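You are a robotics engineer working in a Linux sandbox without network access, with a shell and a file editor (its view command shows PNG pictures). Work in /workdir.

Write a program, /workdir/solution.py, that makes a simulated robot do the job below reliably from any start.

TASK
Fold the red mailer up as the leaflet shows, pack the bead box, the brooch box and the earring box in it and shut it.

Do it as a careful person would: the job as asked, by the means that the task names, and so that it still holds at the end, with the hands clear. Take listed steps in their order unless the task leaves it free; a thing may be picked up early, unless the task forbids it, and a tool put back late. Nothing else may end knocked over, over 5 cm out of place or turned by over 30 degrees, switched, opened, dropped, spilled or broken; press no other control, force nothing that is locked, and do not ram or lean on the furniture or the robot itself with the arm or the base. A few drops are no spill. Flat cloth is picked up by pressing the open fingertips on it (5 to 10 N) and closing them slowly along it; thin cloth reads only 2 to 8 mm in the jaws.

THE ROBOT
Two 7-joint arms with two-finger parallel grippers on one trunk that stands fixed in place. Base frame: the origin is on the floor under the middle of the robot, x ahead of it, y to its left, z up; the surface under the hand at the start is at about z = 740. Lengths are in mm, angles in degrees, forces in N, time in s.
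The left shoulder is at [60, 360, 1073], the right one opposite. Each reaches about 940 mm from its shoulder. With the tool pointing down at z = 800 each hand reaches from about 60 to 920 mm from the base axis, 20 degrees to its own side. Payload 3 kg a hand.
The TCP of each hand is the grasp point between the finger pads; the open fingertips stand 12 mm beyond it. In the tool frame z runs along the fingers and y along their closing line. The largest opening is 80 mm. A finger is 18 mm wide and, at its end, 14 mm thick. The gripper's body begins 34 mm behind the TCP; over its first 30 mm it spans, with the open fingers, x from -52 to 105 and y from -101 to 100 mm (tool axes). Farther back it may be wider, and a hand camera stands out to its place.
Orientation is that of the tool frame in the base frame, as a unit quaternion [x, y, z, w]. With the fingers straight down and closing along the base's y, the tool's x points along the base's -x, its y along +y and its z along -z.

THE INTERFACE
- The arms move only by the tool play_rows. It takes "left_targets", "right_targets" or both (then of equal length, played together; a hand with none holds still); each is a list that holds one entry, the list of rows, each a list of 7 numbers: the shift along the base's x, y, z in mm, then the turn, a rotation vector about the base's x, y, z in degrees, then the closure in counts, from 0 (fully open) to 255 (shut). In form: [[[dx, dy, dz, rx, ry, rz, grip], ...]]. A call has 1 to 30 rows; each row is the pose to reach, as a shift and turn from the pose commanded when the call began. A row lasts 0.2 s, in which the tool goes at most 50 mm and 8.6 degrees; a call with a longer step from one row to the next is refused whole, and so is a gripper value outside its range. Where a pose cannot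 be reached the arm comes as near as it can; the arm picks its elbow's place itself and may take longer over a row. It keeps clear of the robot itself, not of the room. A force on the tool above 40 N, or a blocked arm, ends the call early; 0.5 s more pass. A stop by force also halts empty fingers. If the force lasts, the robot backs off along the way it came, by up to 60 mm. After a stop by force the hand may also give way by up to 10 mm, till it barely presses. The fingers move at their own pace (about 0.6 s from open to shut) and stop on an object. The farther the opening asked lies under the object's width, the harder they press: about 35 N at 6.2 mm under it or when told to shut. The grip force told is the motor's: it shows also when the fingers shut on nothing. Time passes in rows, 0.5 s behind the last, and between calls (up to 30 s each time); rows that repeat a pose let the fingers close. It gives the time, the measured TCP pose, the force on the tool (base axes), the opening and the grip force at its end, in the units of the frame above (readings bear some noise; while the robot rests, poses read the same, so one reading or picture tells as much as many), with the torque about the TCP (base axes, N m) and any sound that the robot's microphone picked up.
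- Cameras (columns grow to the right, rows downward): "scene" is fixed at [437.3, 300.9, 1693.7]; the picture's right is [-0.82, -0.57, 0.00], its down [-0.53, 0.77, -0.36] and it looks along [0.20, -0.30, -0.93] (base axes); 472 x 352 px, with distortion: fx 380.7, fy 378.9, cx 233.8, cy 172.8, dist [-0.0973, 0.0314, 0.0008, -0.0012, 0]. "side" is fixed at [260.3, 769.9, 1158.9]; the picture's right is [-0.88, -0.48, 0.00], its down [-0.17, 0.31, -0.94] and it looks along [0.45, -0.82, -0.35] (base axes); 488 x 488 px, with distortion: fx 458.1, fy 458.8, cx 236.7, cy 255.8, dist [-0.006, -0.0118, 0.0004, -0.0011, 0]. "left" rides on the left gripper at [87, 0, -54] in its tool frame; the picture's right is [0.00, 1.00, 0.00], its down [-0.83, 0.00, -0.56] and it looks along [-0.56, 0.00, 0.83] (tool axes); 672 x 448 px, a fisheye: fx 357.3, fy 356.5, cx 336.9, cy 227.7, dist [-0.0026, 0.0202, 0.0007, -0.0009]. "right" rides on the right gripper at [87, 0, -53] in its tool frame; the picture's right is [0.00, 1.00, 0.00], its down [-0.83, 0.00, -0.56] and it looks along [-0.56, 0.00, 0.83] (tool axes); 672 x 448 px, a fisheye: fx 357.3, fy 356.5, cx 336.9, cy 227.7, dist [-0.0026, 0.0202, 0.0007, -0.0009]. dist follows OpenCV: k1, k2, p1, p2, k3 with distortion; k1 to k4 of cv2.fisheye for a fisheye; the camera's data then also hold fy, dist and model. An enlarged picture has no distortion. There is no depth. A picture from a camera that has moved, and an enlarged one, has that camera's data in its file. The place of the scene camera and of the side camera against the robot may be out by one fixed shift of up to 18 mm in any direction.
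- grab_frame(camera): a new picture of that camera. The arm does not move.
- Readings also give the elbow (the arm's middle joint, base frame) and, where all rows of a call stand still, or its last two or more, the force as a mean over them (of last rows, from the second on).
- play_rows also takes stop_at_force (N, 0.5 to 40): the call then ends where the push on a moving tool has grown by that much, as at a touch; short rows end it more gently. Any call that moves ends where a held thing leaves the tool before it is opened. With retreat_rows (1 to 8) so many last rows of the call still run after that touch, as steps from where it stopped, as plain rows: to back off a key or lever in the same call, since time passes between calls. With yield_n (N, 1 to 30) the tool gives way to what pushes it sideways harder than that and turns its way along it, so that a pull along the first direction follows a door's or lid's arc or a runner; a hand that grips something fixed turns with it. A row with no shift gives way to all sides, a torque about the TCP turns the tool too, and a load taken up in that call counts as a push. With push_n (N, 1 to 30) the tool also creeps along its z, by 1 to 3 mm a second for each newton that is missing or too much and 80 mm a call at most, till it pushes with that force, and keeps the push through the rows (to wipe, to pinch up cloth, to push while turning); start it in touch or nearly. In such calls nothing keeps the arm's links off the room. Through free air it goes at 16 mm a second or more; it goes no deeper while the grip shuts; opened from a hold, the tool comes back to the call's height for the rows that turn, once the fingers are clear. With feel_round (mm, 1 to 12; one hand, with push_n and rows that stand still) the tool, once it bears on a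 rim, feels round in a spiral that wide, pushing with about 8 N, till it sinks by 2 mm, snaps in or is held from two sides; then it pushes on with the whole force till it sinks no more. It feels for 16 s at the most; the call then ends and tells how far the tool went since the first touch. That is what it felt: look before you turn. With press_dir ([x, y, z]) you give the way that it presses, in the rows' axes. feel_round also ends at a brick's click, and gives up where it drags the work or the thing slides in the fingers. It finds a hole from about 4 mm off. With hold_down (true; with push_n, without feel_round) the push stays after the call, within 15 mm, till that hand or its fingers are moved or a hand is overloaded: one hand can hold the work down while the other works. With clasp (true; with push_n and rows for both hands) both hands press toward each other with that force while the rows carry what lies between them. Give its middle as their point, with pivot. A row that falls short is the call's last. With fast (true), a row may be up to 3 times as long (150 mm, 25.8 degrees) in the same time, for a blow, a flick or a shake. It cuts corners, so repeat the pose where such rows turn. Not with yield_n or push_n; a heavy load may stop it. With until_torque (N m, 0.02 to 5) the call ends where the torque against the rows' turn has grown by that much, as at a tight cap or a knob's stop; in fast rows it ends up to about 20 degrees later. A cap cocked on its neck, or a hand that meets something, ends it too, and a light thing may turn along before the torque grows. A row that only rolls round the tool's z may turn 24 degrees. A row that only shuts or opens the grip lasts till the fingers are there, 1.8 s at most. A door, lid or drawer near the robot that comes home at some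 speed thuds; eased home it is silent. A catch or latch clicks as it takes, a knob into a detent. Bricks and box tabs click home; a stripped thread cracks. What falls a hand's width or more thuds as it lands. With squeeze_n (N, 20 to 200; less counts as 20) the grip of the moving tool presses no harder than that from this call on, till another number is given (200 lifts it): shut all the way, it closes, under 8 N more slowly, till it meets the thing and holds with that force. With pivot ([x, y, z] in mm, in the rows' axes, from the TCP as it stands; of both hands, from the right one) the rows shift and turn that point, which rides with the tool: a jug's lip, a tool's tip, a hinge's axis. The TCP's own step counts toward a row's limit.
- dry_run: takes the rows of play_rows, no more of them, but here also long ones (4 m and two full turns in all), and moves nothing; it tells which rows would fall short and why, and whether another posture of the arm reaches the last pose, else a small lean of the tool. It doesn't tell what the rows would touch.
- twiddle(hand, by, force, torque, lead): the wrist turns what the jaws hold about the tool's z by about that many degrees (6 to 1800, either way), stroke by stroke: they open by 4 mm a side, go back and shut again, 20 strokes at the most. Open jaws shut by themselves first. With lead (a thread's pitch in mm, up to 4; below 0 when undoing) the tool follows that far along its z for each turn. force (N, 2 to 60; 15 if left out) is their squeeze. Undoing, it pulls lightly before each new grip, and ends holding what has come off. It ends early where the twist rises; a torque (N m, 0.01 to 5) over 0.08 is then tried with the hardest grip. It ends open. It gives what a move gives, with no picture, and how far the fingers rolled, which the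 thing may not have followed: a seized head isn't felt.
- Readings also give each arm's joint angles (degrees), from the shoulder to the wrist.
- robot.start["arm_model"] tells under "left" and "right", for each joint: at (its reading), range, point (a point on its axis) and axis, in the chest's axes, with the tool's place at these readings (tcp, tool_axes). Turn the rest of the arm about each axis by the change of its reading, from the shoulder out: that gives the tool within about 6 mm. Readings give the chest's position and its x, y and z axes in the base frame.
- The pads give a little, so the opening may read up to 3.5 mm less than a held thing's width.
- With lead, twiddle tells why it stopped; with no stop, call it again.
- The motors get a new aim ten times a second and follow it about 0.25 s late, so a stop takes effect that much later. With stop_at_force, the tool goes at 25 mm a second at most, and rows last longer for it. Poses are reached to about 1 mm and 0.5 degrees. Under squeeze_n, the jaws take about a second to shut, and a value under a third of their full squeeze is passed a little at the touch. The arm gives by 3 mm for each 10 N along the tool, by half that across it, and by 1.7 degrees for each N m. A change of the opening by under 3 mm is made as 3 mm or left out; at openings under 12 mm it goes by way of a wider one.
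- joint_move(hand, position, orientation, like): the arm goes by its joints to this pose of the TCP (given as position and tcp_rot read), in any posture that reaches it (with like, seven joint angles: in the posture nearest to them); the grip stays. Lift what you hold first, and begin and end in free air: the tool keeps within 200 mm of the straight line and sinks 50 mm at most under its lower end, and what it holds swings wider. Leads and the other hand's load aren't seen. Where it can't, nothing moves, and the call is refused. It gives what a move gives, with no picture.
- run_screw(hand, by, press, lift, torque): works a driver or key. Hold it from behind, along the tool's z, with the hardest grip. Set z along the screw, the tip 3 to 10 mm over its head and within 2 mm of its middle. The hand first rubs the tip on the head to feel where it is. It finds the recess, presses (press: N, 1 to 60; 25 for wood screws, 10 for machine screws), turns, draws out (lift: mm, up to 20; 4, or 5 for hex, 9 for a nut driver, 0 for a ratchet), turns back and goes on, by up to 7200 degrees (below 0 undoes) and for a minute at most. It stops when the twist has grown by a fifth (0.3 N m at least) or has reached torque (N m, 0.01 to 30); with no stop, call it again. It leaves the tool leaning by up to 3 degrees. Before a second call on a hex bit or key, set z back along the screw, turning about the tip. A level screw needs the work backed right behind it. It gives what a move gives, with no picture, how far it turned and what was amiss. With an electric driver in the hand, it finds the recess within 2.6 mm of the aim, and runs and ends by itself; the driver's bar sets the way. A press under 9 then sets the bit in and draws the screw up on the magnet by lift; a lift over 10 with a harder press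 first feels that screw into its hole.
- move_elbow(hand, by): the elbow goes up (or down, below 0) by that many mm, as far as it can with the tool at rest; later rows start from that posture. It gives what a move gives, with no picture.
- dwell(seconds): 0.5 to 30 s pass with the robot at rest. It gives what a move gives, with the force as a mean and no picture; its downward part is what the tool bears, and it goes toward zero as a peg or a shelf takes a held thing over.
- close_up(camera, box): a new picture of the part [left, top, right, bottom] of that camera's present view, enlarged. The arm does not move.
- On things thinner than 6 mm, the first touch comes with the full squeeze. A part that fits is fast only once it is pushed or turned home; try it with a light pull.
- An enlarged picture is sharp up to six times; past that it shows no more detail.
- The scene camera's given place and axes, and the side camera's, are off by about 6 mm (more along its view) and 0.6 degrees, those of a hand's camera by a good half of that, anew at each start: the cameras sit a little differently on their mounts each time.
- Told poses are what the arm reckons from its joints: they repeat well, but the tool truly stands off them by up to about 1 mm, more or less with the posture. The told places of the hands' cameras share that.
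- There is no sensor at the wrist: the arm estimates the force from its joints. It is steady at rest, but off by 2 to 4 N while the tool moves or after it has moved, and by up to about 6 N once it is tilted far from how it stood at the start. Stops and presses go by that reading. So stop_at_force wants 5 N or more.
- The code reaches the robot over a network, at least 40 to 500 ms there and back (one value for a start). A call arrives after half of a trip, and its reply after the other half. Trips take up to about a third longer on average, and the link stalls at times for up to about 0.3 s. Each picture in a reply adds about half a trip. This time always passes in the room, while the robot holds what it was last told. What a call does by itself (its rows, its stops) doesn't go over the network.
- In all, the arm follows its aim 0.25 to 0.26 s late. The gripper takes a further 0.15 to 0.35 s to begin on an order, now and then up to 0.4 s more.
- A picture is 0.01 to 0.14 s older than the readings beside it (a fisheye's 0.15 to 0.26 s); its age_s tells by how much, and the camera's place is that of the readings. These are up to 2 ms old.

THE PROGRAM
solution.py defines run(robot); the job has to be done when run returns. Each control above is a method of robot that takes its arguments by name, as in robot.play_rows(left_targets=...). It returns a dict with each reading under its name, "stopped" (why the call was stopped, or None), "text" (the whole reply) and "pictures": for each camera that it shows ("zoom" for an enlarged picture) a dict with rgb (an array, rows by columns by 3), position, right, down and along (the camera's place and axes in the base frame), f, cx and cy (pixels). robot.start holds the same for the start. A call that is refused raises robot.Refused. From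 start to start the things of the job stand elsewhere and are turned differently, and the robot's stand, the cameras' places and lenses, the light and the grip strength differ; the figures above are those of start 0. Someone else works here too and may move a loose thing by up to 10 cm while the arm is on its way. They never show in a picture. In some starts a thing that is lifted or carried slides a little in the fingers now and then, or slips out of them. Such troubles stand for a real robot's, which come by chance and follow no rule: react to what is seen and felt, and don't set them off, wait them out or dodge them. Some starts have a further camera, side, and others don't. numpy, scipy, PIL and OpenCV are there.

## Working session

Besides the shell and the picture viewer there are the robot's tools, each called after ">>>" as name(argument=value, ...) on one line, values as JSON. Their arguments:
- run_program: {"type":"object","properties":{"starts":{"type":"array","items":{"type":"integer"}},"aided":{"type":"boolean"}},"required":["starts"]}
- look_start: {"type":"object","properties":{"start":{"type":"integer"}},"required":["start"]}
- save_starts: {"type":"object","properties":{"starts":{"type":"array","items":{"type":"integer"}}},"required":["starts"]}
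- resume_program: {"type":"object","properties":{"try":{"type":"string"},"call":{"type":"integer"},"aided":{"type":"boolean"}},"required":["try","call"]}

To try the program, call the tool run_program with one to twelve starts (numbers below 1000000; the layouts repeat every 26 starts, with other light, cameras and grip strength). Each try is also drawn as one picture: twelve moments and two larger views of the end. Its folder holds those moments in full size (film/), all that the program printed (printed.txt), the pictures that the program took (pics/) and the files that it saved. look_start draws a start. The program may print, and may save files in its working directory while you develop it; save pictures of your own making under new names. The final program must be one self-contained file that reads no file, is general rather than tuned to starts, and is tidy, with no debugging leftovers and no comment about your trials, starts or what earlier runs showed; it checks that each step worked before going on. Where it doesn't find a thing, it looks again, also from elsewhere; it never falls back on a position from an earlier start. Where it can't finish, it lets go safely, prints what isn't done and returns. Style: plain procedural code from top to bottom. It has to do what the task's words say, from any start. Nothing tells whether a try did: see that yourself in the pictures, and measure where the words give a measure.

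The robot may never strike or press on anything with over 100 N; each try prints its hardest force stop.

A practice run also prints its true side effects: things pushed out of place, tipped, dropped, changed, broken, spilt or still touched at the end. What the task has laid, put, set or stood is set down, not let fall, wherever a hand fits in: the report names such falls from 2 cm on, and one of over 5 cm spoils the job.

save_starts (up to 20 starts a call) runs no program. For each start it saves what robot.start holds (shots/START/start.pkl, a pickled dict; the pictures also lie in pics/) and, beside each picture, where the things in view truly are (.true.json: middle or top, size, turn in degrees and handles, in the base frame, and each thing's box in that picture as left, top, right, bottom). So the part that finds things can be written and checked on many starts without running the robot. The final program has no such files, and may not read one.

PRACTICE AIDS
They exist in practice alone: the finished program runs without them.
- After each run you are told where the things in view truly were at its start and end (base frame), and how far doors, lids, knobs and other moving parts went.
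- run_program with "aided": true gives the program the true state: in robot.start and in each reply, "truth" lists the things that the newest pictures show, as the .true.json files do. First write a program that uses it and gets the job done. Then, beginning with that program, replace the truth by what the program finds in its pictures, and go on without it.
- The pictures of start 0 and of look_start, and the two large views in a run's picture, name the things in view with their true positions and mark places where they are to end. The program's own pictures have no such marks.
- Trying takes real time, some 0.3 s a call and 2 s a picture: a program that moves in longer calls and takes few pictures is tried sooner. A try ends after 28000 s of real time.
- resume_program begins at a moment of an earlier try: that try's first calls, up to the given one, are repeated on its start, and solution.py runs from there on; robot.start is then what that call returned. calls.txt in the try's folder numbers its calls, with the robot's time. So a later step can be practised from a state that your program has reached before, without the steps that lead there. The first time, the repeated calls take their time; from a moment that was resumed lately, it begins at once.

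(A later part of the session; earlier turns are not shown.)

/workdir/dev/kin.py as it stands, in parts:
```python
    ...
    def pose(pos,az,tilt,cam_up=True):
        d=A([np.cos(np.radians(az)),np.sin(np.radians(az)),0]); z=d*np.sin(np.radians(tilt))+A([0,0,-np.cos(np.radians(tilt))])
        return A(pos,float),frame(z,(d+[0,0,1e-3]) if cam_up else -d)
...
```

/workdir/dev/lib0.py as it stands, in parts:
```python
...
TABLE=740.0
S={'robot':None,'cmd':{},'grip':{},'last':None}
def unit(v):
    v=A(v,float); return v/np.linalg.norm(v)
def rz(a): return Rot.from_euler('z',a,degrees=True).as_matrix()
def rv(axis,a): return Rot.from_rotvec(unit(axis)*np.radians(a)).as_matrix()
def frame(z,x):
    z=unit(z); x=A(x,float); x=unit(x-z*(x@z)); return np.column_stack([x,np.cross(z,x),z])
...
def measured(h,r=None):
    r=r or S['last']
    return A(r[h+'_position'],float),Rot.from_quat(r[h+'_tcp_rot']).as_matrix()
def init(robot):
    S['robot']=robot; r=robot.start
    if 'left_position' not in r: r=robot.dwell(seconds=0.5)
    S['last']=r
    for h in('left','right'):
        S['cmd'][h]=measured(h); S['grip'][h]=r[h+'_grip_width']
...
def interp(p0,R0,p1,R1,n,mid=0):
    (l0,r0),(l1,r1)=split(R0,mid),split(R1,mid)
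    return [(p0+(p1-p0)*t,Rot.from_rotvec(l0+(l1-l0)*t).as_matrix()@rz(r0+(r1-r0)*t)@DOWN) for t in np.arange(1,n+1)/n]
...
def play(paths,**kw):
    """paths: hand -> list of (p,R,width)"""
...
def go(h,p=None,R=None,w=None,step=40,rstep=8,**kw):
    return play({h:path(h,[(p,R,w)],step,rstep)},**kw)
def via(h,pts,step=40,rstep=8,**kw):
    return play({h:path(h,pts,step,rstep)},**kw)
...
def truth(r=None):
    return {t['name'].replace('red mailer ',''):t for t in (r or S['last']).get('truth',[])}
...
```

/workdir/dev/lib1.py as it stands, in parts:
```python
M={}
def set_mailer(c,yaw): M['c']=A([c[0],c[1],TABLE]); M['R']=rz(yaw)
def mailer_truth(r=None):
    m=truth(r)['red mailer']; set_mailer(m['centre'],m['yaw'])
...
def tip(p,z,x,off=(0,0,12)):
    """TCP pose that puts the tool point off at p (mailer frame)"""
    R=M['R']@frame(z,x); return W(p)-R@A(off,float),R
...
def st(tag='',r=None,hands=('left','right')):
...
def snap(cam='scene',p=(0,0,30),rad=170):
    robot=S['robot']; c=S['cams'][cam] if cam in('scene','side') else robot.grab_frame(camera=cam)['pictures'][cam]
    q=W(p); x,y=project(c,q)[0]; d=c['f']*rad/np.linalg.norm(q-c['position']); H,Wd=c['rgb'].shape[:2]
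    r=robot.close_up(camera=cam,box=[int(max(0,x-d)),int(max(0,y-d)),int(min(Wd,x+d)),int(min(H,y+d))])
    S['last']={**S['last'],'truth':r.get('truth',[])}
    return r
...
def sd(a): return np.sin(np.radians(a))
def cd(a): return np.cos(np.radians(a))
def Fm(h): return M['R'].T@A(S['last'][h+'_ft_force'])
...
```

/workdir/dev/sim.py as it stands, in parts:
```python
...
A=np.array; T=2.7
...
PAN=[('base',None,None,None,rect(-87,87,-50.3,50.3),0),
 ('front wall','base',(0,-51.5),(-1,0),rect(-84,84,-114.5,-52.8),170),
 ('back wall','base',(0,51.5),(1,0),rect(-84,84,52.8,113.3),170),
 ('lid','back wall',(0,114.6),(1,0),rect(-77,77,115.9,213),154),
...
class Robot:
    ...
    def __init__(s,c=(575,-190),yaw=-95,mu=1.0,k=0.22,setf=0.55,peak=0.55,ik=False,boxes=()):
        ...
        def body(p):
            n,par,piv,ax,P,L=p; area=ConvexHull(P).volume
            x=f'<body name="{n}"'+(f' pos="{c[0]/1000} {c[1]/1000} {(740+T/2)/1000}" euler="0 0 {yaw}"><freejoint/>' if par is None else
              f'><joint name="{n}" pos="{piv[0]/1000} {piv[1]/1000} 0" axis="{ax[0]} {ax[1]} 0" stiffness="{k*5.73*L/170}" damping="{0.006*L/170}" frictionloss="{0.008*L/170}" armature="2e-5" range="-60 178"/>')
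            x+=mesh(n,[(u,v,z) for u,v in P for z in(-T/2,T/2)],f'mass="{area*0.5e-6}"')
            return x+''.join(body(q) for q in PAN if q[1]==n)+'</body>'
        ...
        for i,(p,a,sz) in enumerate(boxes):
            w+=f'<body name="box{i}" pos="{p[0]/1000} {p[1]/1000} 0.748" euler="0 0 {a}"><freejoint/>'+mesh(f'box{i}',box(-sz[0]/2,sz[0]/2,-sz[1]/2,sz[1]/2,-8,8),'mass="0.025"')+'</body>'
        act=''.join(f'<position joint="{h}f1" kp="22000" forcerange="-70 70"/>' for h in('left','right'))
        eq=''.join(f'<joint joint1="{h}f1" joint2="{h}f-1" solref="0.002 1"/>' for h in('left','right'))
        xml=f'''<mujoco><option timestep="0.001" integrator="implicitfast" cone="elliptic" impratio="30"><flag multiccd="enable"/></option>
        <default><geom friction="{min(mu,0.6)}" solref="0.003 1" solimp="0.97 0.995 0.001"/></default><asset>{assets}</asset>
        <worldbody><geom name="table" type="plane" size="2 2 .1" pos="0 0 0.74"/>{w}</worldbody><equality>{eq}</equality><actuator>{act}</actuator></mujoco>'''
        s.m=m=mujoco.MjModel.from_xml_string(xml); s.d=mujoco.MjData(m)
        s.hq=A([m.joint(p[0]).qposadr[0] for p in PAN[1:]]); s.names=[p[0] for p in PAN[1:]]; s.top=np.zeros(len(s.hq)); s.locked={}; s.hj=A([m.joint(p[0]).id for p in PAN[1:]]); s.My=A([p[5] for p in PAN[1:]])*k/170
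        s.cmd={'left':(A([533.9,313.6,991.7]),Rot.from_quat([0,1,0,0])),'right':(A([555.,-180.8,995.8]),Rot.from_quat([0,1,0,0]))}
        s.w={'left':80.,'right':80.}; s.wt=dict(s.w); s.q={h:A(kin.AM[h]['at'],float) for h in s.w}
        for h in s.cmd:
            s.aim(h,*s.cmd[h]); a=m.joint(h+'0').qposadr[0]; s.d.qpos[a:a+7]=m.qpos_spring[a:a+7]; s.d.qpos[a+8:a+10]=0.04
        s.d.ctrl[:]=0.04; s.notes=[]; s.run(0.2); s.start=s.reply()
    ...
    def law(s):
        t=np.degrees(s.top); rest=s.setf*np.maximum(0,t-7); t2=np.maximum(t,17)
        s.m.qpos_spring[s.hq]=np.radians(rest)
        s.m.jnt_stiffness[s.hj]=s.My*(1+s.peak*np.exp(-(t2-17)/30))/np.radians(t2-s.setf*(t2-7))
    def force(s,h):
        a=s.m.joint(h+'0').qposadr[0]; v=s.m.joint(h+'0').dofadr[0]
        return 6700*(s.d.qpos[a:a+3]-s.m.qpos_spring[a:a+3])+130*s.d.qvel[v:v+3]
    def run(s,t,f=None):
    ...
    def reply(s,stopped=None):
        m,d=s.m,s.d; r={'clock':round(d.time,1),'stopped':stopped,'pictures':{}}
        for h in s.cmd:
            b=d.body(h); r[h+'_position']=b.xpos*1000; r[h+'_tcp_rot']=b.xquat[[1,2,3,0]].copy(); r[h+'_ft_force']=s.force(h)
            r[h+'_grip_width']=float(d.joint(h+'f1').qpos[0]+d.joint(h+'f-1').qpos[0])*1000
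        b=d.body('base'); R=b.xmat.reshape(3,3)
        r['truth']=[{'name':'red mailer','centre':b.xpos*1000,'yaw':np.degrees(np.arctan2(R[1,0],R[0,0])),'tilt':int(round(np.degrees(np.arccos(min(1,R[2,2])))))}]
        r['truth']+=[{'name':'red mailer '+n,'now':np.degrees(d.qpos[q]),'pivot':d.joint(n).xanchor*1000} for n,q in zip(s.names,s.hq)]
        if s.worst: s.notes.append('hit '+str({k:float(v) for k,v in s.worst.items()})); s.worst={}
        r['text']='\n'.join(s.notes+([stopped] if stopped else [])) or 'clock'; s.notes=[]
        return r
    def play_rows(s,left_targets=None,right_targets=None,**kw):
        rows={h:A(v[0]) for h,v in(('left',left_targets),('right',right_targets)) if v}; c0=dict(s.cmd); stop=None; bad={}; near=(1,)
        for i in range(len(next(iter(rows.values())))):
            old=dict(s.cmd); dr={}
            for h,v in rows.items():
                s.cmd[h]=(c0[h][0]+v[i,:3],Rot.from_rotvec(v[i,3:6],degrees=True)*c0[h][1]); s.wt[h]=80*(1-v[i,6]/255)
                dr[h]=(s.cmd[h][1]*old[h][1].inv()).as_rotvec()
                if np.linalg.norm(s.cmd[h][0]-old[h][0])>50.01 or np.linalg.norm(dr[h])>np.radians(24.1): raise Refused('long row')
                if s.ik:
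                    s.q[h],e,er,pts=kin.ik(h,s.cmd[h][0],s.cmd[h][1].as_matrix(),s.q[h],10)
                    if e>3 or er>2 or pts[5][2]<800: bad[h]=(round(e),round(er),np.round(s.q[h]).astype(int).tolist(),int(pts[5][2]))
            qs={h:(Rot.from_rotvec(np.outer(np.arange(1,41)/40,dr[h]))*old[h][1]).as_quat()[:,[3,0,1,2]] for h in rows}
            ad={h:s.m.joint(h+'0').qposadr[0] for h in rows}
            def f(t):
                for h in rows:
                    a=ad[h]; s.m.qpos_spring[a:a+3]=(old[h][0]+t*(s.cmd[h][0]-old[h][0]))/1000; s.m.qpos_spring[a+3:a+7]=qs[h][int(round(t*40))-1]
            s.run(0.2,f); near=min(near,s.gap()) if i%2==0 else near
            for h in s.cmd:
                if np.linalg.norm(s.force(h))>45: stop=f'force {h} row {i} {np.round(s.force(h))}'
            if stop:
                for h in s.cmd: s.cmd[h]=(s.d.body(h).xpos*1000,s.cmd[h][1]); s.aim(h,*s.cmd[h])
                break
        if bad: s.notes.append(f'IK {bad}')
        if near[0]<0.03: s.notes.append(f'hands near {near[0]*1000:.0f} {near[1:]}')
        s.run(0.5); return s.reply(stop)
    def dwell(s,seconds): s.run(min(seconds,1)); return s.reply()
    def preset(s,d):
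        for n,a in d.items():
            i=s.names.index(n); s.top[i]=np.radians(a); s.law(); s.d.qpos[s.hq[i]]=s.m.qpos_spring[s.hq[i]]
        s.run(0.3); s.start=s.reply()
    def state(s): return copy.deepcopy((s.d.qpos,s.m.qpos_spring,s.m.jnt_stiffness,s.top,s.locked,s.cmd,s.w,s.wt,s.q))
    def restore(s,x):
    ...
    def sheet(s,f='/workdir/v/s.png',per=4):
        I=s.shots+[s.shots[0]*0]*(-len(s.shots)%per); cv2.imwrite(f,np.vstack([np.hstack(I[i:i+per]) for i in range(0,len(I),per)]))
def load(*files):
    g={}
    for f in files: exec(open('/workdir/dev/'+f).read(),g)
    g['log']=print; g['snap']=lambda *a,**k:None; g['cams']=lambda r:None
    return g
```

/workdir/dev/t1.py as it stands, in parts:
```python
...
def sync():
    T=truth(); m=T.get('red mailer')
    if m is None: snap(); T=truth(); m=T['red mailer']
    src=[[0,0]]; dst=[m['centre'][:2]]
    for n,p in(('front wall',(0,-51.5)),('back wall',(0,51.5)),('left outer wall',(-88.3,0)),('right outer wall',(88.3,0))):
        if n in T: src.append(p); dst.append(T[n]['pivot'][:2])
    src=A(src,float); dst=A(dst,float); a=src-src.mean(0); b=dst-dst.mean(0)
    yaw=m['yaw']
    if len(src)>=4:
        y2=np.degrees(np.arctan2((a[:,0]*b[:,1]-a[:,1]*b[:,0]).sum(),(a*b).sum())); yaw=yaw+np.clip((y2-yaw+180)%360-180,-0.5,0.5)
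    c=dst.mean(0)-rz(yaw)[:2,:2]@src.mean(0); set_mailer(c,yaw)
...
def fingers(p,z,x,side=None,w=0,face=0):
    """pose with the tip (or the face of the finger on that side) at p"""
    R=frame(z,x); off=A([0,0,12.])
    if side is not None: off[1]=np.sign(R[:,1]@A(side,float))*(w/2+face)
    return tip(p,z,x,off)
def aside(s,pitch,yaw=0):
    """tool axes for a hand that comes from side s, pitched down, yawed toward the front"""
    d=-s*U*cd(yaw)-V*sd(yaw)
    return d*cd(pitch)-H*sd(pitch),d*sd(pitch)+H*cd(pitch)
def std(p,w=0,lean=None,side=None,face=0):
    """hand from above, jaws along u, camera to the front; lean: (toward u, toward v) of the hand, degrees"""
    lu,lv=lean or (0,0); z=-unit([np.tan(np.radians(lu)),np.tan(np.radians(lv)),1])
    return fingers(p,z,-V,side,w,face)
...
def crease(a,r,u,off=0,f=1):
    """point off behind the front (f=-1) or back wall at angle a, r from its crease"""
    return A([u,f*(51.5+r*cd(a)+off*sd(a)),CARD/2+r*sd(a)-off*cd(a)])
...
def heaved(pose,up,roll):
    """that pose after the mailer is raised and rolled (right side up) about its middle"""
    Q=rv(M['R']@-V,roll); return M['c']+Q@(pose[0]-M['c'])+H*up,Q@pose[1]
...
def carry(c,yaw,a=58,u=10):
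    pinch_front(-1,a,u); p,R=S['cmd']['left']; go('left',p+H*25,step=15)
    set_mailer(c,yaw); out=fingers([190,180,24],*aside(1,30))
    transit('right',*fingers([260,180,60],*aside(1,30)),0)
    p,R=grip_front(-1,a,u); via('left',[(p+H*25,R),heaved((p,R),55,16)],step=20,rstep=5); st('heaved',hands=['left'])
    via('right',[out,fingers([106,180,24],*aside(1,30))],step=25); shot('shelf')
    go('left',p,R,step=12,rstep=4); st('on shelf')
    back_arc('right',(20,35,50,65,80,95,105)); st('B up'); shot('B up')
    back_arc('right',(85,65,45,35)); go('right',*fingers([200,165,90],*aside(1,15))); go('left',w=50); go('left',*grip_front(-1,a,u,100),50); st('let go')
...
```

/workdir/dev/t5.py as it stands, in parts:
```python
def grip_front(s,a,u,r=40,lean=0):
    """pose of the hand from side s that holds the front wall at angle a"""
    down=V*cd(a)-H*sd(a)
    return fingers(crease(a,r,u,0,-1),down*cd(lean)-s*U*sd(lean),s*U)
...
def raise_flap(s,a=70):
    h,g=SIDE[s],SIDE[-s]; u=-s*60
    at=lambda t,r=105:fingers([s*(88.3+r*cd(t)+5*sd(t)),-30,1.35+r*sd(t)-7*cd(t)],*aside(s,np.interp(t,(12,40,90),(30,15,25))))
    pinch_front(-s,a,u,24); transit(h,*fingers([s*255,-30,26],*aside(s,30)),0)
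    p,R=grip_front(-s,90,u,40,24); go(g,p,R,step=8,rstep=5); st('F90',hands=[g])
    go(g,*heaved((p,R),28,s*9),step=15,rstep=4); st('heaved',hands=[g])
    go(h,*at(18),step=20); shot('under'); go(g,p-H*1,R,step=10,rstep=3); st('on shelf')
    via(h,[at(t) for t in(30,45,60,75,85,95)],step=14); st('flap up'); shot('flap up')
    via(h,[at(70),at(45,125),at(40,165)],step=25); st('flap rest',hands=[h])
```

```bash
cd /workdir/dev; python3 - <<'EOF'
s=open('sim.py').read()
s=s.replace("""        t=np.degrees(s.top); rest=s.setf*np.maximum(0,t-7); t2=np.maximum(t,17)
        s.m.qpos_spring[s.hq]=np.radians(rest)
""","""        t=np.degrees(s.top); t2=np.maximum(t,17); now=np.degrees(s.d.qpos[s.hq])
        s.rest=np.maximum(s.rest,0.5*np.maximum(0,t-7)); s.rest+=np.maximum(0,0.6*(now-4)-s.rest)*(t>14)*0.005/3.5
        s.m.qpos_spring[s.hq]=np.radians(s.rest)
""")
s=s.replace("s.top=np.zeros(len(s.hq));","s.top=np.zeros(len(s.hq)); s.rest=s.top*0;")
s=s.replace("s.top[i]=np.radians(a); s.law();","s.top[i]=np.radians(a); s.rest[i]=0.6*(a-4); s.law();")
s=s.replace("s.top,s.locked,s.cmd","s.top,s.rest,s.locked,s.cmd")
s=s.replace("s.run(min(seconds,1))","s.run(seconds)")
s=s.replace("frictionloss=\"{0.008*L/170}\"","frictionloss=\"{0.008*L/170}\"")
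s=s.replace("""            old=dict(s.cmd); dr={}
            for h,v in rows.items():
""","""            old=dict(s.cmd); dr={}
            for h,v in rows.items():
                if 'push_n' in kw: z=old[h][1].as_matrix()[:,2]; c0[h]=(c0[h][0]+z*np.clip(0.15*(kw['push_n']+s.force(h)@z),-3,3),c0[h][1])
""")
open('sim.py','w').write(s)
EOF
cat > u1.py <<'EOF'
CARD=2.7
U,V,H=np.eye(3)
SIDE={1:'right',-1:'left'}
def sync():
    T=truth(); m=T.get('red mailer')
    if m is None: snap(); T=truth(); m=T['red mailer']
    src=[[0,0]]; dst=[m['centre'][:2]]
    for n,p in(('front wall',(0,-51.5)),('back wall',(0,51.5)),('left outer wall',(-88.3,0)),('right outer wall',(88.3,0))):
        if n in T: src.append(p); dst.append(T[n]['pivot'][:2])
    src=A(src,float); dst=A(dst,float); a=src-src.mean(0); b=dst-dst.mean(0)
    yaw=m['yaw']
    if len(src)>=4:
        y2=np.degrees(np.arctan2((a[:,0]*b[:,1]-a[:,1]*b[:,0]).sum(),(a*b).sum())); yaw=yaw+np.clip((y2-yaw+180)%360-180,-0.5,0.5)
    c=dst.mean(0)-rz(yaw)[:2,:2]@src.mean(0); set_mailer(c,yaw)
def look(): snap(); sync()
def shot(tag,**k):
    if hasattr(type(S['robot']),'shot'): S['robot'].shot(tag,**k)
    elif S.get('pics'): snap('side')
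def fingers(p,z,x,side=None,w=0,face=0):
    """pose with the tip (or the face of the finger on that side) at p"""
    R=frame(z,x); off=A([0,0,12.])
    if side is not None: off[1]=np.sign(R[:,1]@A(side,float))*(w/2+face)
    return tip(p,z,x,off)
def aside(s,pitch,yaw=0):
    """tool axes for a hand that comes from side s, pitched down, yawed toward the front"""
    d=-s*U*cd(yaw)-V*sd(yaw)
    return d*cd(pitch)-H*sd(pitch),d*sd(pitch)+H*cd(pitch)
def std(p,w=0,lean=None,side=None,face=0):
    """hand from above, jaws along u, camera to the front; lean: (toward u, toward v) of the hand, degrees"""
    lu,lv=lean or (0,0); z=-unit([np.tan(np.radians(lu)),np.tan(np.radians(lv)),1])
    return fingers(p,z,-V,side,w,face)
def transit(h,p,R,w=None,high=150):
    p0,R0=S['cmd'][h]; top=TABLE+high
    via(h,[(A([p0[0],p0[1],max(p0[2],top)]),R0),(A([p[0],p[1],max(p[2],top)]),R,w),(p,R)])
def crease(a,r,u,off=0,f=1):
    """point off behind the front (f=-1) or back wall at angle a, r from its crease"""
    return A([u,f*(51.5+r*cd(a)+off*sd(a)),CARD/2+r*sd(a)-off*cd(a)])
def hold(h,uv,z,x,w,n=25,top=CARD,high=150):
    z=unit(z); p=A([uv[0],uv[1],top+7*np.hypot(z[0],z[1])])
    transit(h,*fingers(p+H*30,z,x),w,high); f0=Fm(h)[2]; go(h,*fingers(p+H*2,z,x),step=10); give=0.15*(-H+z*(-z@H)); asked=0
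    for k in range(4):
        asked+=0.9*(n-(Fm(h)[2]-f0)); go(h,*fingers(p+give*asked,z,x),step=2)
        if Fm(h)[2]-f0>n-4: break
    st('hold',hands=[h])
def hold_side(s,n=28): hold(SIDE[s],(s*150,0),*aside(s,52),76,n)
def release(h,up=90,out=(0,0,0)):
    p,R=measured(h); via(h,[(p+H*4,R)],step=3); go(h,p+H*up+M['R']@A(out,float))
def park(s): transit(SIDE[s],*std([s*260,-20,200]),None,200)
def lift_front():
    hold('right',(50,62),*aside(1,55),80)
    at=lambda v,h:fingers([-35,v,h],-H,-U,V,80,14)
    transit('left',*at(-124,6),80); via('left',[at(-124,0.2),at(-119,0.2)],step=2); f0=Fm('left')
    for k in range(14):
        go('left',*at(-118+k,0.2))
        if (f0-Fm('left'))@V>6: break
    st(f'felt{k}',hands=['left']); v0=-118+k
    via('left',[at(v0+63*(1-cd(t))+t/60,0.2+62*sd(t)) for t in(2,4,7,10,15,20,27,34,41,48,55,62)]+[at(-72,57),at(-60,58),at(-48,58)],step=7); st('arc',hands=['left'])
    dwell(4)
    via('left',[at(-80,58),at(-125,70),at(-125,100)],step=20); release('right',120,(130,0,0)); st('rest')
def grip_front(s,a,u,r=40,lean=0):
    """pose of the hand from side s that holds the front wall at angle a"""
    down=V*cd(a)-H*sd(a)
    return fingers(crease(a,r,u,0,-1),down*cd(lean)-s*U*sd(lean),s*U)
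def pinch_front(s,a,u,lean=0):
    h=SIDE[s]; transit(h,*grip_front(s,a,u,85,lean),40); go(h,*grip_front(s,a,u,40,lean),step=15); go(h,w=0); st('pinched',hands=[h])
def heaved(pose,up,roll):
    """that pose after the mailer is raised and rolled (right side up) about its middle"""
    Q=rv(M['R']@-V,roll); return M['c']+Q@(pose[0]-M['c'])+H*up,Q@pose[1]
def behind_back(a,r=88,u=84):
    return fingers(crease(a,r,u,9+6*sd(a)),*aside(1,np.interp(a,(15,40,90,140),(30,15,15,38)),15*sd(a)))
def carry(c,yaw,a=60,u=-25):
    pinch_front(-1,a,u); p,R=S['cmd']['left']; go('left',p+H*25,step=15)
    set_mailer(c,yaw)
    transit('right',*fingers([260,150,60],*aside(1,30)),0)
    p,R=grip_front(-1,a,u); via('left',[(p+H*25,R),heaved((p,R),55,16)],step=20,rstep=5); st('heaved',hands=['left'])
    q,Q=behind_back(20); via('right',[(q+M['R']@U*90,Q),(q,Q)],step=25); shot('shelf')
    go('left',p+H*4,R,step=12,rstep=4); st('on shelf'); go('left',w=40); go('left',*grip_front(-1,a,u,100)); st('let go')
def raise_back():
    hold('left',(-25,-12),-H,-V,70,high=100); shot('hold')
    via('right',[behind_back(a) for a in(35,50,65,80,90)],step=14); st('B up'); shot('B up'); dwell(4)
    via('right',[behind_back(a) for a in(70,50,35)]+[behind_back(35,88,200)],step=20); release('left',130); st('B rest')
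def overfold_back():
    transit('right',*behind_back(35,88,200),0); via('right',[behind_back(a) for a in(35,50,65,80,95,110,125,138,146)],step=14); st('B over',hands=['right']); shot('B over')
    dwell(9); st('held',hands=['right'])
    via('right',[behind_back(a) for a in(125,100,80,68)]+[behind_back(68,88,200)],step=20); st('B rest',hands=['right'])
def overfold_front(rest=50,u=30):
    h='right'; ln=(12,-5)
    edge=lambda a:std(crease(a,63,u,1.4,-1)-V*9-H*19,0,ln)
    at=lambda a,r:std(crease(a,r,u,1.4,-1)+A([0,-6.5*sd(a),-2*cd(a)]),0,ln)
    transit(h,*std([u,-128,18],0,ln),0,high=120)
    via(h,[edge(a) for a in(rest,60,72,85)]+[at(a,44) for a in(100,112,125,138)],step=10); st('F over',hands=[h])
    play({h:[(*S['cmd'][h],0)]*15},push_n=13); st('pushed',hands=[h]); shot('F over'); dwell(6); st('held',hands=[h])
    via(h,[at(115,50),at(80,55),std([u,-100,90],0,ln)],step=25); st('F rest',hands=[h])
def ears(s,a=85,hh=33,pitch=24):
    h=SIDE[s]; wall=51.5+hh*cd(a)
    def one(f,e,extra=0,d=38):
        off=1.4+extra; p=[s*(85+d*cd(e)+off*sd(e)+6*sd(pitch)*0),f*(wall-d*sd(e)+off*cd(e)),hh]
        return fingers(p,*aside(s,pitch),-f*V,0,14)
    def both(e,d,outer):
        u=85+d*cd(e)+1.4*sd(e); w=2*(wall-d*sd(e)+1.4*cd(e))-28*outer
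        return (*fingers([s*u,0,hh],*aside(s,pitch)),w)
    out=M['R']@U*s
    for f,deep in((1,72),(-1,85)):
        p,R=one(f,0,12)
        if f>0: transit(h,p+out*45,R,0,110)
        via(h,[(p+out*45,R),(p,R)],step=30); via(h,[one(f,e) for e in np.linspace(0,deep,6)],step=10); st('ear',hands=[h]); shot('ear'); dwell(2)
        p,R=S['cmd'][h]; via(h,[one(f,deep-25,4),(p+out*65,R)],step=25)
    via(h,[(*fingers([s*155,0,hh],*aside(s,pitch)),76),(*fingers([s*117,0,hh],*aside(s,pitch)),76)],step=15); st('ears',hands=[h]); shot('ears')
    via(h,[both(e,40,0) for e in(35,45,55,65,75,90)]+[both(e,26,1) for e in(105,120,135)],step=5); st('both',hands=[h]); shot('both'); dwell(8)
    via(h,[both(110,26,1),(*fingers([s*150,0,hh+10],*aside(s,pitch)),20)],step=15); st('ears rest',hands=[h])
EOF
cat > l7.py <<'EOF'
import sim,time,pickle,re,sys
g=sim.load('lib0.py','lib1.py','u1.py'); globals().update(g)
r=sim.Robot((618,-208),-120,ik=True); init(r); mailer_truth(r.start)
lift_front(); sync(); carry((590,-170),-92); sync(); raise_back(); sync(); hold_side(-1); overfold_back(); sync(); overfold_front(); sync()
pickle.dump((r.state(),S['cmd'],S['grip']),open('A.pkl','wb'))
ears(1); release('left'); park(1)
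r.sheet(per=5)
EOF
time python3 l7.py 2>&1 | cut -c1-190
```

```text
hold t8 r:50,62,7 F-2,0,24 w80  M0,0,1 y-120 
felt5 t18 l:-35,-168,0 F-1,-9,1 w79  M-0,0,1 y-120 
arc t23 l:-35,-102,63 F0,-4,16 w80  M-0,1,1 y-120 F=91
rest t32 l:-35,-179,100 F0,0,0 w80 r:180,62,127 F0,0,0 w80  M-1,1,1 y-120 F=49
pinched t36 l:-25,-71,37 F0,1,2 w3  M0,1,1 y-120 F=59
heaved t42 l:-34,-72,83 F0,-0,0 w3  M0,0,51 y-92 F=55
  ! 44.2 hit {'right inner wall/right body': 0.6, 'table/right blk': 1.3, 'right lid wing/right body': 0.2}
  ! 45.5 hit {'table/right blk': 9.5, 'right inner wall/right body': 3.4, 'right lid wing/right cam': 1.8, 'right wall top/right body': 2.3}
on shelf t46 l:-25,-72,44 F2,0,14 w6 r:84,138,22 F1,-3,3 w0  M-4,-1,42 y-88 F=85 B=-6 Rt=9 Ri=6 Rw=-4
  ! 46.2 hit {'table/right blk': 1.5, 'front wall/left body': 1.0, 'right inner wall/right body': 0.8}
  ! 47.1 hit {'table/right blk': 1.0, 'right inner wall/right body': 0.2}
let go t47 l:-25,-101,88 F0,-0,0 w40 r:84,138,21 F1,0,1 w-0  M-8,-1,51 y-91 F=49
  ! 51.2 hit {'table/right blk': 40.0, 'right inner wall/right body': 9.3, 'right lid wing/right body': 1.4, 'right inner wall/right wrist': 16.5, 'right wall top/right body': 17.8, 'front w
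  ! 51.9 hit {'table/right blk': 26.8, 'front wall/left body': 32.1, 'right outer wall/right body': 5.4, 'right wall top/right body': 13.3, 'right inner wall/right body': 6.3, 'right inner w
  ! 53.8 hit {'table/right blk': 26.2, 'front wall/left body': 35.3, 'right wall top/right body': 13.8, 'right inner wall/right body': 7.3, 'right inner wall/right rod': 2.8, 'right inner wa
  ! 55.7 hit {'table/right blk': 25.0, 'front wall/left body': 33.2, 'right wall top/right body': 13.4, 'right inner wall/right body': 7.7, 'right inner wall/right rod': 2.8, 'right inner wa
  ! 62.2 hit {'table/right blk': 17.0, 'front wall/left body': 25.7, 'right wall top/right body': 11.0, 'right inner wall/right body': 8.2, 'right inner wall/right rod': 4.1, 'right inner wa
  ! 63.5 hit {'right inner wall/right body': 2.2} force left row 3 [ 7. -9. 47.]
  ! 65.4 hit {'right inner wall/right body': 0.9} force left row 6 [ 3. -3. 46.]
hold t65 l:-23,-10,11 F-5,3,13 w71  M-62,68,4 y-49 F=41 Ro=25 Rt=5
  ! 67.9 hit {'right inner wall/right body': 8.6}
B up t68 l:-22,-11,11 F-1,-0,11 w71 r:86,67,92 F5,5,6 w-0  M-61,65,21 y-48 F=57 Ro=34 Rt=15 Ri=15
  ! 74.8 hit {'right inner wall/right body': 3.7}
B rest t77 l:-21,-11,137 F0,0,0 w70 r:200,130,43 F-0,0,0 w-0  M-64,65,1 y-46 F=51 Ro=19 Rt=5 Ri=5
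hold t85 l:-150,-1,7 F3,1,34 w76  M-0,-0,2 y-46 F=51 Ro=19 Rt=5 Ri=5
  ! 88.8 IK {'right': (564, 22, [-47, 43, 43, 135, 5, 74, 54], 942)}
  ! 94.1 IK {'right': (15, 1, [-8, 79, 36, 39, 2, 104, 49], 989)} hit {'right inner wall/right body': 13.3}
B over t94 r:84,-15,62 F-0,-0,-0 w-0  M0,-3,2 y-47 F=54 Rt=6 Ri=43
held t103 r:84,-15,62 F-0,0,0 w0  M0,-3,2 y-47 F=54 Rt=6 Ri=43
  ! 106.2 IK {'right': (398, 22, [-24, 54, 30, 94, 5, 108, 48], 963)}
B rest t106 r:200,98,79 F0,0,0 w-0  M0,-3,2 y-47 F=54 Rt=6 Ri=43
  ! 110.7 IK {'right': (112, 87, [23, 97, 9, 8, -6, 161, -33], 933)}
  ! 114.4 IK {'right': (88, 66, [14, 97, 0, 8, 20, 141, -14], 932)}
F over t114 r:30,-25,35 F-0,-5,2 w-0  M-0,3,1 y-46 F=134 Rfe=-7 Ro=6 Rt=6 Ri=43
  ! 117.9 IK {'right': (80, 65, [8, 97, -5, 8, 30, 137, -7], 933)}
pushed t118 r:28,-24,29 F2,-0,10 w0  M-0,3,1 y-46 F=142 Rfe=-9 Ro=7 Rt=6 Ri=43
held t124 r:28,-24,28 F0,-4,7 w-0  M-0,3,1 y-46 F=143 Lfe=-4 Rfe=-9 Ro=7 Rt=6 Ri=43
  ! 125.4 IK {'right': (43, 79, [4, 97, -3, 8, 39, 152, -1], 932)}
F rest t125 r:29,-100,87 F0,-0,0 w0  M-0,4,2 y-46 F=82 Rt=6 Ri=43
  ! 129.9 IK {'right': (190, 8, [-25, 78, 44, 65, 2, 92, 60], 909)}
  ! 131.0 IK {'right': (197, 10, [-20, 65, 32, 78, 11, 87, 51], 934)} hit {'right inner wall/right body': 10.4}
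  ! 132.9 IK {'right': (106, 12, [0, 96, 42, 15, 5, 122, 56], 924)} hit {'right inner wall/right body': 1.9}
ear t133 r:99,33,30 F7,4,1 w-0  M1,-21,6 y-53 F=84 Rt=15 Ri=123
  ! 136.0 IK {'right': (328, 53, [18, 97, 40, 8, 3, 155, 55], 945)} hit {'right inner wall/right body': 0.9}
  ! 137.7 IK {'right': (16, 0, [-17, 91, 41, 30, 3, 112, 50], 912)}
  ! 140.6 IK {'right': (10, 0, [-9, 95, 46, 22, 2, 112, 55], 905)} hit {'right inner wall/right body': 6.3}
ear t141 r:91,-31,30 F7,-1,1 w0  M-4,-79,4 y-74 F=84 Rt=15 Ri=122
  ! 143.7 IK {'right': (126, 14, [0, 97, 41, 8, 5, 131, 54], 945)} hit {'right inner wall/right body': 1.1}
  ! 145.4 IK {'right': (57, 3, [-8, 96, 42, 20, 5, 113, 55], 902)}
ears t145 r:116,0,30 F-0,0,-0 w76  M-5,-80,2 y-74 F=83 Rt=6 Ri=68
  ! 149.3 IK {'right': (17, 0, [-10, 93, 48, 30, 2, 106, 56], 904)}
both t149 r:67,0,30 F-0,0,-0 w42  M-5,-80,2 y-74 F=83 Rt=6 Ri=68
  ! 159.0 IK {'right': (267, 47, [14, 97, 41, 8, 0, 152, 53], 946)}
ears rest t159 r:149,0,40 F0,-0,0 w20  M-5,-80,2 y-74 F=83 Rt=6 Ri=68
  ! 166.3 IK {'right': (7, 0, [-3, 74, 25, 19, -4, 105, -2], 1152)}
real	0m37.282s
user	0m37.015s
sys	0m0.325s
```

View /workdir/v/s.png

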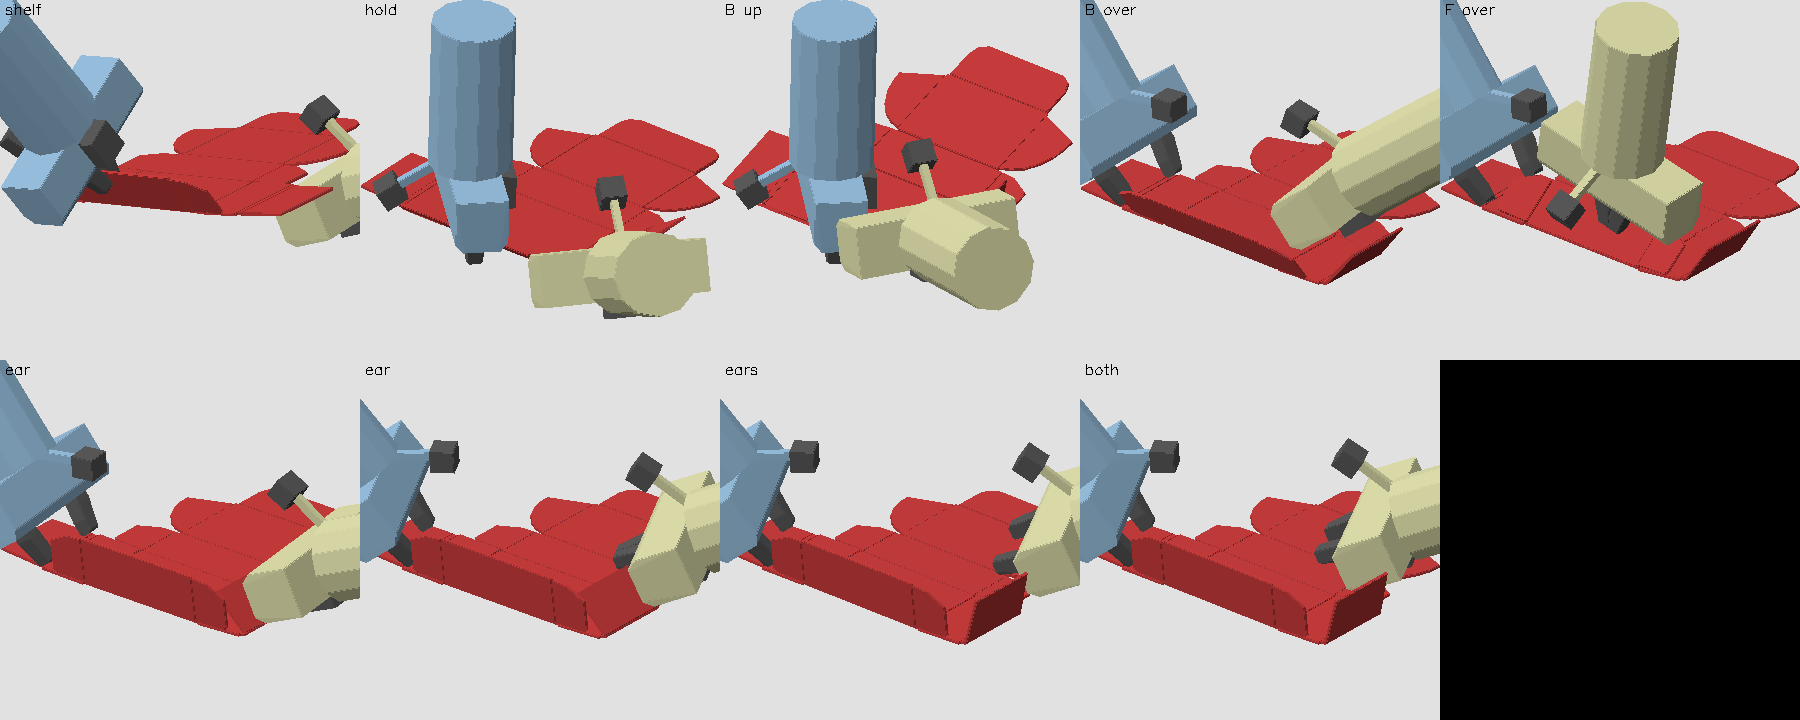

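```bash
cd /workdir/dev; python3 - <<'EOF'
s=open('u1.py').read()
s=s.replace("for t in(2,4,7,10,15,20,27,34,41,48,55,62)]+[at(-72,57),at(-60,58),at(-48,58)],step=7)","for t in(2,4,7,10,15,20,27,34,41,48,55,62,68)],step=7)")
s=s.replace("via('left',[at(-80,58),at(-125,70),at(-125,100)],step=20)","via('left',[at(-100,52),at(-125,55),at(-125,100)],step=20)")
s=s.replace("def carry(c,yaw,a=60,u=-25):","def carry(c,yaw,a=55,u=-25):")
s=s.replace("fingers([260,150,60]","fingers([260,180,60]")
s=s.replace("q,Q=behind_back(20);","q,Q=behind_back(15,130,100);")
s=s.replace("go('left',p+H*4,R,step=12,rstep=4); st('on shelf'); go('left',w=40); go('left',*grip_front(-1,a,u,100)); st('let go')",
 "go('left',p+H*4,R,step=12,rstep=4); st('on shelf'); via('left',[(p+H*4,R) for p,R in(grip_front(-1,b,u) for b in(65,75,85,70,a))],step=10,rstep=5); go('left',w=40); go('left',*grip_front(-1,a,u,100)); st('let go')")
s=s.replace("via('right',[behind_back(a) for a in(35,50,65,80,90)],step=14)","via('right',[behind_back(a,130,100) for a in(25,35,50,65,80,90)],step=14)")
s=s.replace("[behind_back(a) for a in(70,50,35)]+[behind_back(35,88,200)]","[behind_back(a,130,100) for a in(70,50,40)]+[behind_back(40,130,200)]")
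s=s.replace("transit('right',*behind_back(35,88,200),0); via('right',[behind_back(a) for a in(35,50,","transit('right',*behind_back(40,88,200),0); via('right',[behind_back(a) for a in(40,50,")
open('u1.py','w').write(s)
EOF
python3 l7.py 2>&1 | cut -c1-190
```

```text
hold t8 r:50,62,7 F-2,0,24 w80  M0,0,1 y-120 
felt5 t18 l:-35,-168,0 F-1,-9,1 w79  M-0,0,1 y-120 
arc t22 l:-35,-127,59 F-1,-7,6 w79  M-0,1,1 y-120 F=68
rest t31 l:-35,-179,100 F-0,0,0 w80 r:180,62,127 F0,0,0 w80  M-1,1,1 y-120 F=35
pinched t35 l:-25,-74,35 F0,3,4 w5  M0,14,1 y-121 F=44
heaved t42 l:-33,-74,81 F1,-0,1 w3  M1,7,45 y-92 F=49 Lt=4
on shelf t45 l:-25,-75,39 F-1,-0,3 w4 r:100,180,25 F1,-0,-1 w0  M-3,9,11 y-90 F=59
let go t50 l:-25,-109,83 F0,-0,0 w40 r:100,180,25 F0,0,-0 w0  M-4,23,12 y-89 F=39
hold t57 l:-25,-11,3 F-1,7,21 w70  M-0,1,2 y-88 F=39 B=16 Rw=14
B up t61 l:-25,-11,3 F-2,4,21 w70 r:100,67,131 F2,2,-1 w0  M-1,2,1 y-88 F=39 B=60 lid=5 Rw=67
  ! 67.8 IK {'right': (9, 1, [-28, 88, 35, 32, 29, 100, 61], 917)}
B rest t70 l:-25,-12,133 F0,0,0 w70 r:200,159,75 F-0,-0,0 w-0  M-1,2,1 y-88 F=39 B=29 Rw=36
hold t77 l:-150,-0,7 F2,-0,26 w76  M-0,0,1 y-88 F=39 B=29 Rw=36
  ! 84.3 hit {'left lid wing/left cam': 2.1}
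B over t84 r:86,-14,62 F6,5,3 w0  M-3,-14,3 y-93 F=39 B=104 Rw=71
held t93 r:84,-14,61 F1,1,0 w-0  M-3,-15,6 y-93 F=39 B=65 Rw=54
  ! 96.4 hit {'right lid wing/right body': 2.5}
B rest t96 r:200,98,77 F0,0,0 w-0  M0,-3,1 y-89 F=39 B=48 Rw=37
F over t105 r:30,-25,34 F2,-5,3 w0  M0,3,1 y-88 F=136 B=48 Rw=37
pushed t108 r:29,-24,29 F3,-1,11 w0  M0,3,1 y-88 F=142 B=48 Rw=37
held t114 r:29,-24,28 F0,-4,7 w-0  M0,3,1 y-88 F=142 B=48 Lfe=-4 Rfe=-4 Rw=37
F rest t116 r:29,-100,87 F0,-0,0 w0  M0,4,1 y-87 F=82 B=48 Rw=37
  ! 122.1 force right row 1 [ 17. -28.  32.]
ear t122 r:132,73,37 F0,-0,0 w0  M-2,2,1 y-87 F=82 B=48 Rbe=5 Rw=37
ear t131 r:90,-31,33 F-0,0,-0 w0  M-23,-14,1 y-91 F=81 B=48 Rbe=5 Rw=37
ears t136 r:117,-0,33 F-0,0,-0 w76  M-23,-14,1 y-91 F=81 B=48 Rbe=5 Rw=37
both t140 r:68,-0,33 F-0,0,-0 w42  M-23,-14,1 y-91 F=81 B=48 Rbe=5 Rw=37
ears rest t149 r:150,-0,43 F0,0,0 w20  M-23,-14,1 y-91 F=81 B=48 Rbe=5 Rw=37
```

View /workdir/v/s.png

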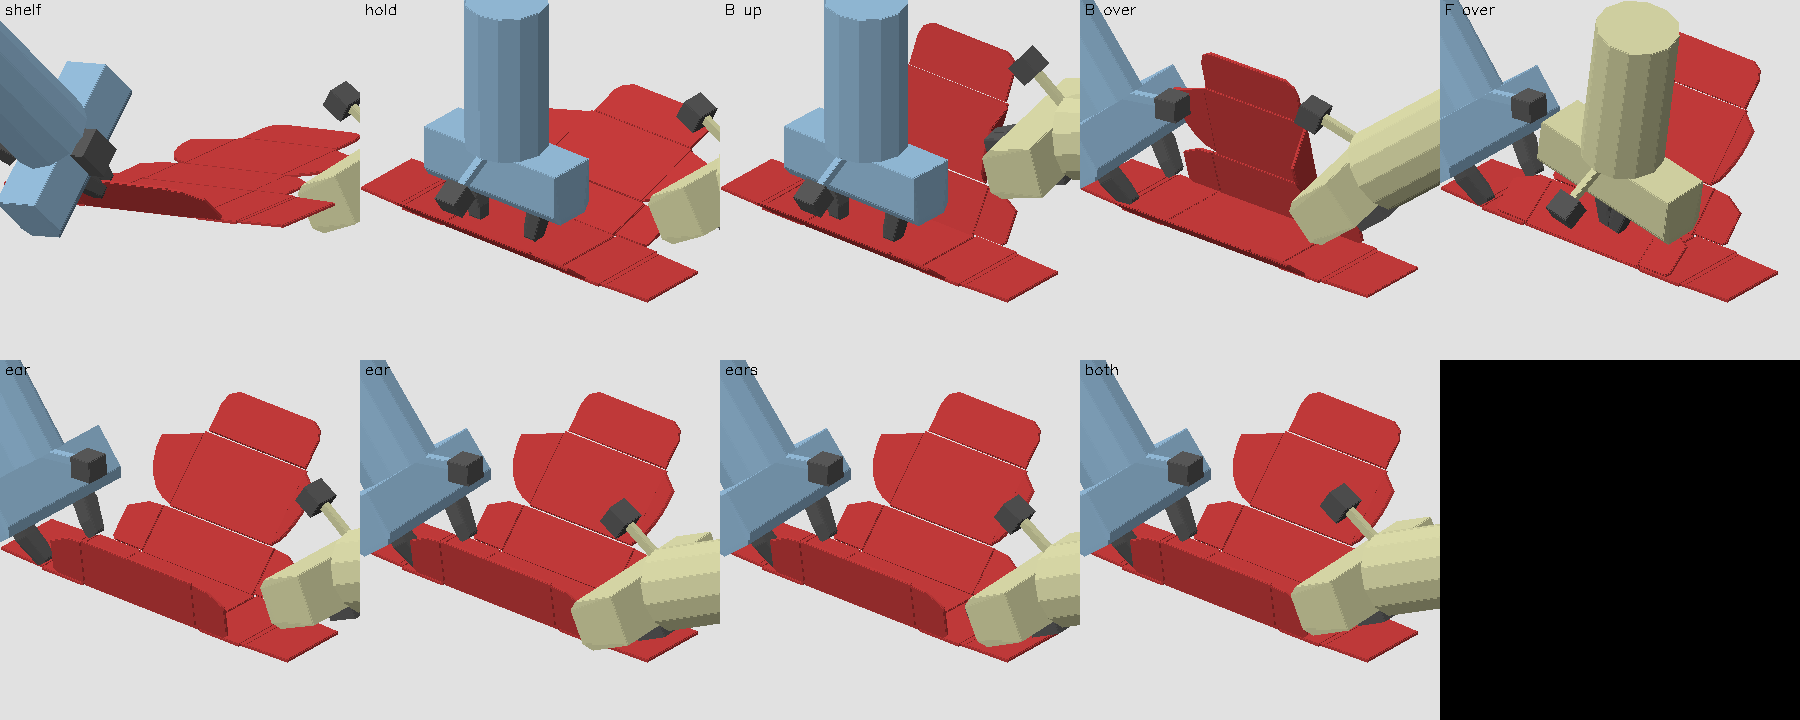

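```bash
cd /workdir/dev; cat > l8.py <<'EOF'
import sim,time,pickle,re,sys
g=sim.load('lib0.py','lib1.py','u1.py'); globals().update(g)
r=sim.Robot((590,-170),-92,ik=True); r.preset({'front wall':70}); init(r); mailer_truth(r.start)
carry((590,-170),-92); sync()
hold('left',(-25,-12),-H,-V,70,high=100)
for a in(20,25,35,50,65,80):
    go('right',*behind_back(a,130,100),step=14); st(str(a),hands=['right']); r.shot(str(a),views=((90,5),(0,60)),focus=(80,140,60),k=1.5)
r.sheet(per=6)
EOF
python3 l8.py 2>&1 | cut -c1-190
```

```text
  ! 4.6 hands near 8 ('body', 'body')
pinched t6 l:-25,-74,35 F0,2,3 w3  M0,3,1 y-92 F=53
heaved t14 l:-33,-75,81 F0,-0,1 w3  M0,1,50 y-92 F=50
  ! 15.8 hit {'right lid wing/right body': 2.9}
on shelf t17 l:-25,-74,38 F-0,1,1 w3 r:100,180,25 F0,-1,-1 w0  M-3,2,13 y-90 F=63
let go t22 l:-25,-109,83 F0,-0,0 w40 r:100,180,25 F0,0,-0 w-0  M-3,14,12 y-89 F=42
hold t29 l:-25,-11,3 F-1,7,21 w70  M-0,1,1 y-88 F=42 B=16 Rw=14
20 t30 r:101,177,35 F4,-3,-4 w0  M-2,3,1 y-87 F=42 B=13 Rw=32
25 t31 r:100,174,45 F2,-2,-5 w0  M-2,3,1 y-87 F=42 B=17 lid=4 Rw=31
35 t32 r:100,165,65 F2,-1,-5 w0  M-1,3,1 y-87 F=42 B=28 lid=4 Rw=32
50 t33 r:101,145,92 F3,-0,-5 w0  M-1,3,1 y-87 F=42 B=43 lid=4 Rw=32
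65 t34 r:101,120,113 F3,1,-4 w-0  M-1,2,1 y-87 F=42 B=57 lid=4 Rw=34
80 t35 r:101,89,126 F4,2,-3 w-0  M-1,2,1 y-87 F=42 B=72 lid=4 Rw=32
```

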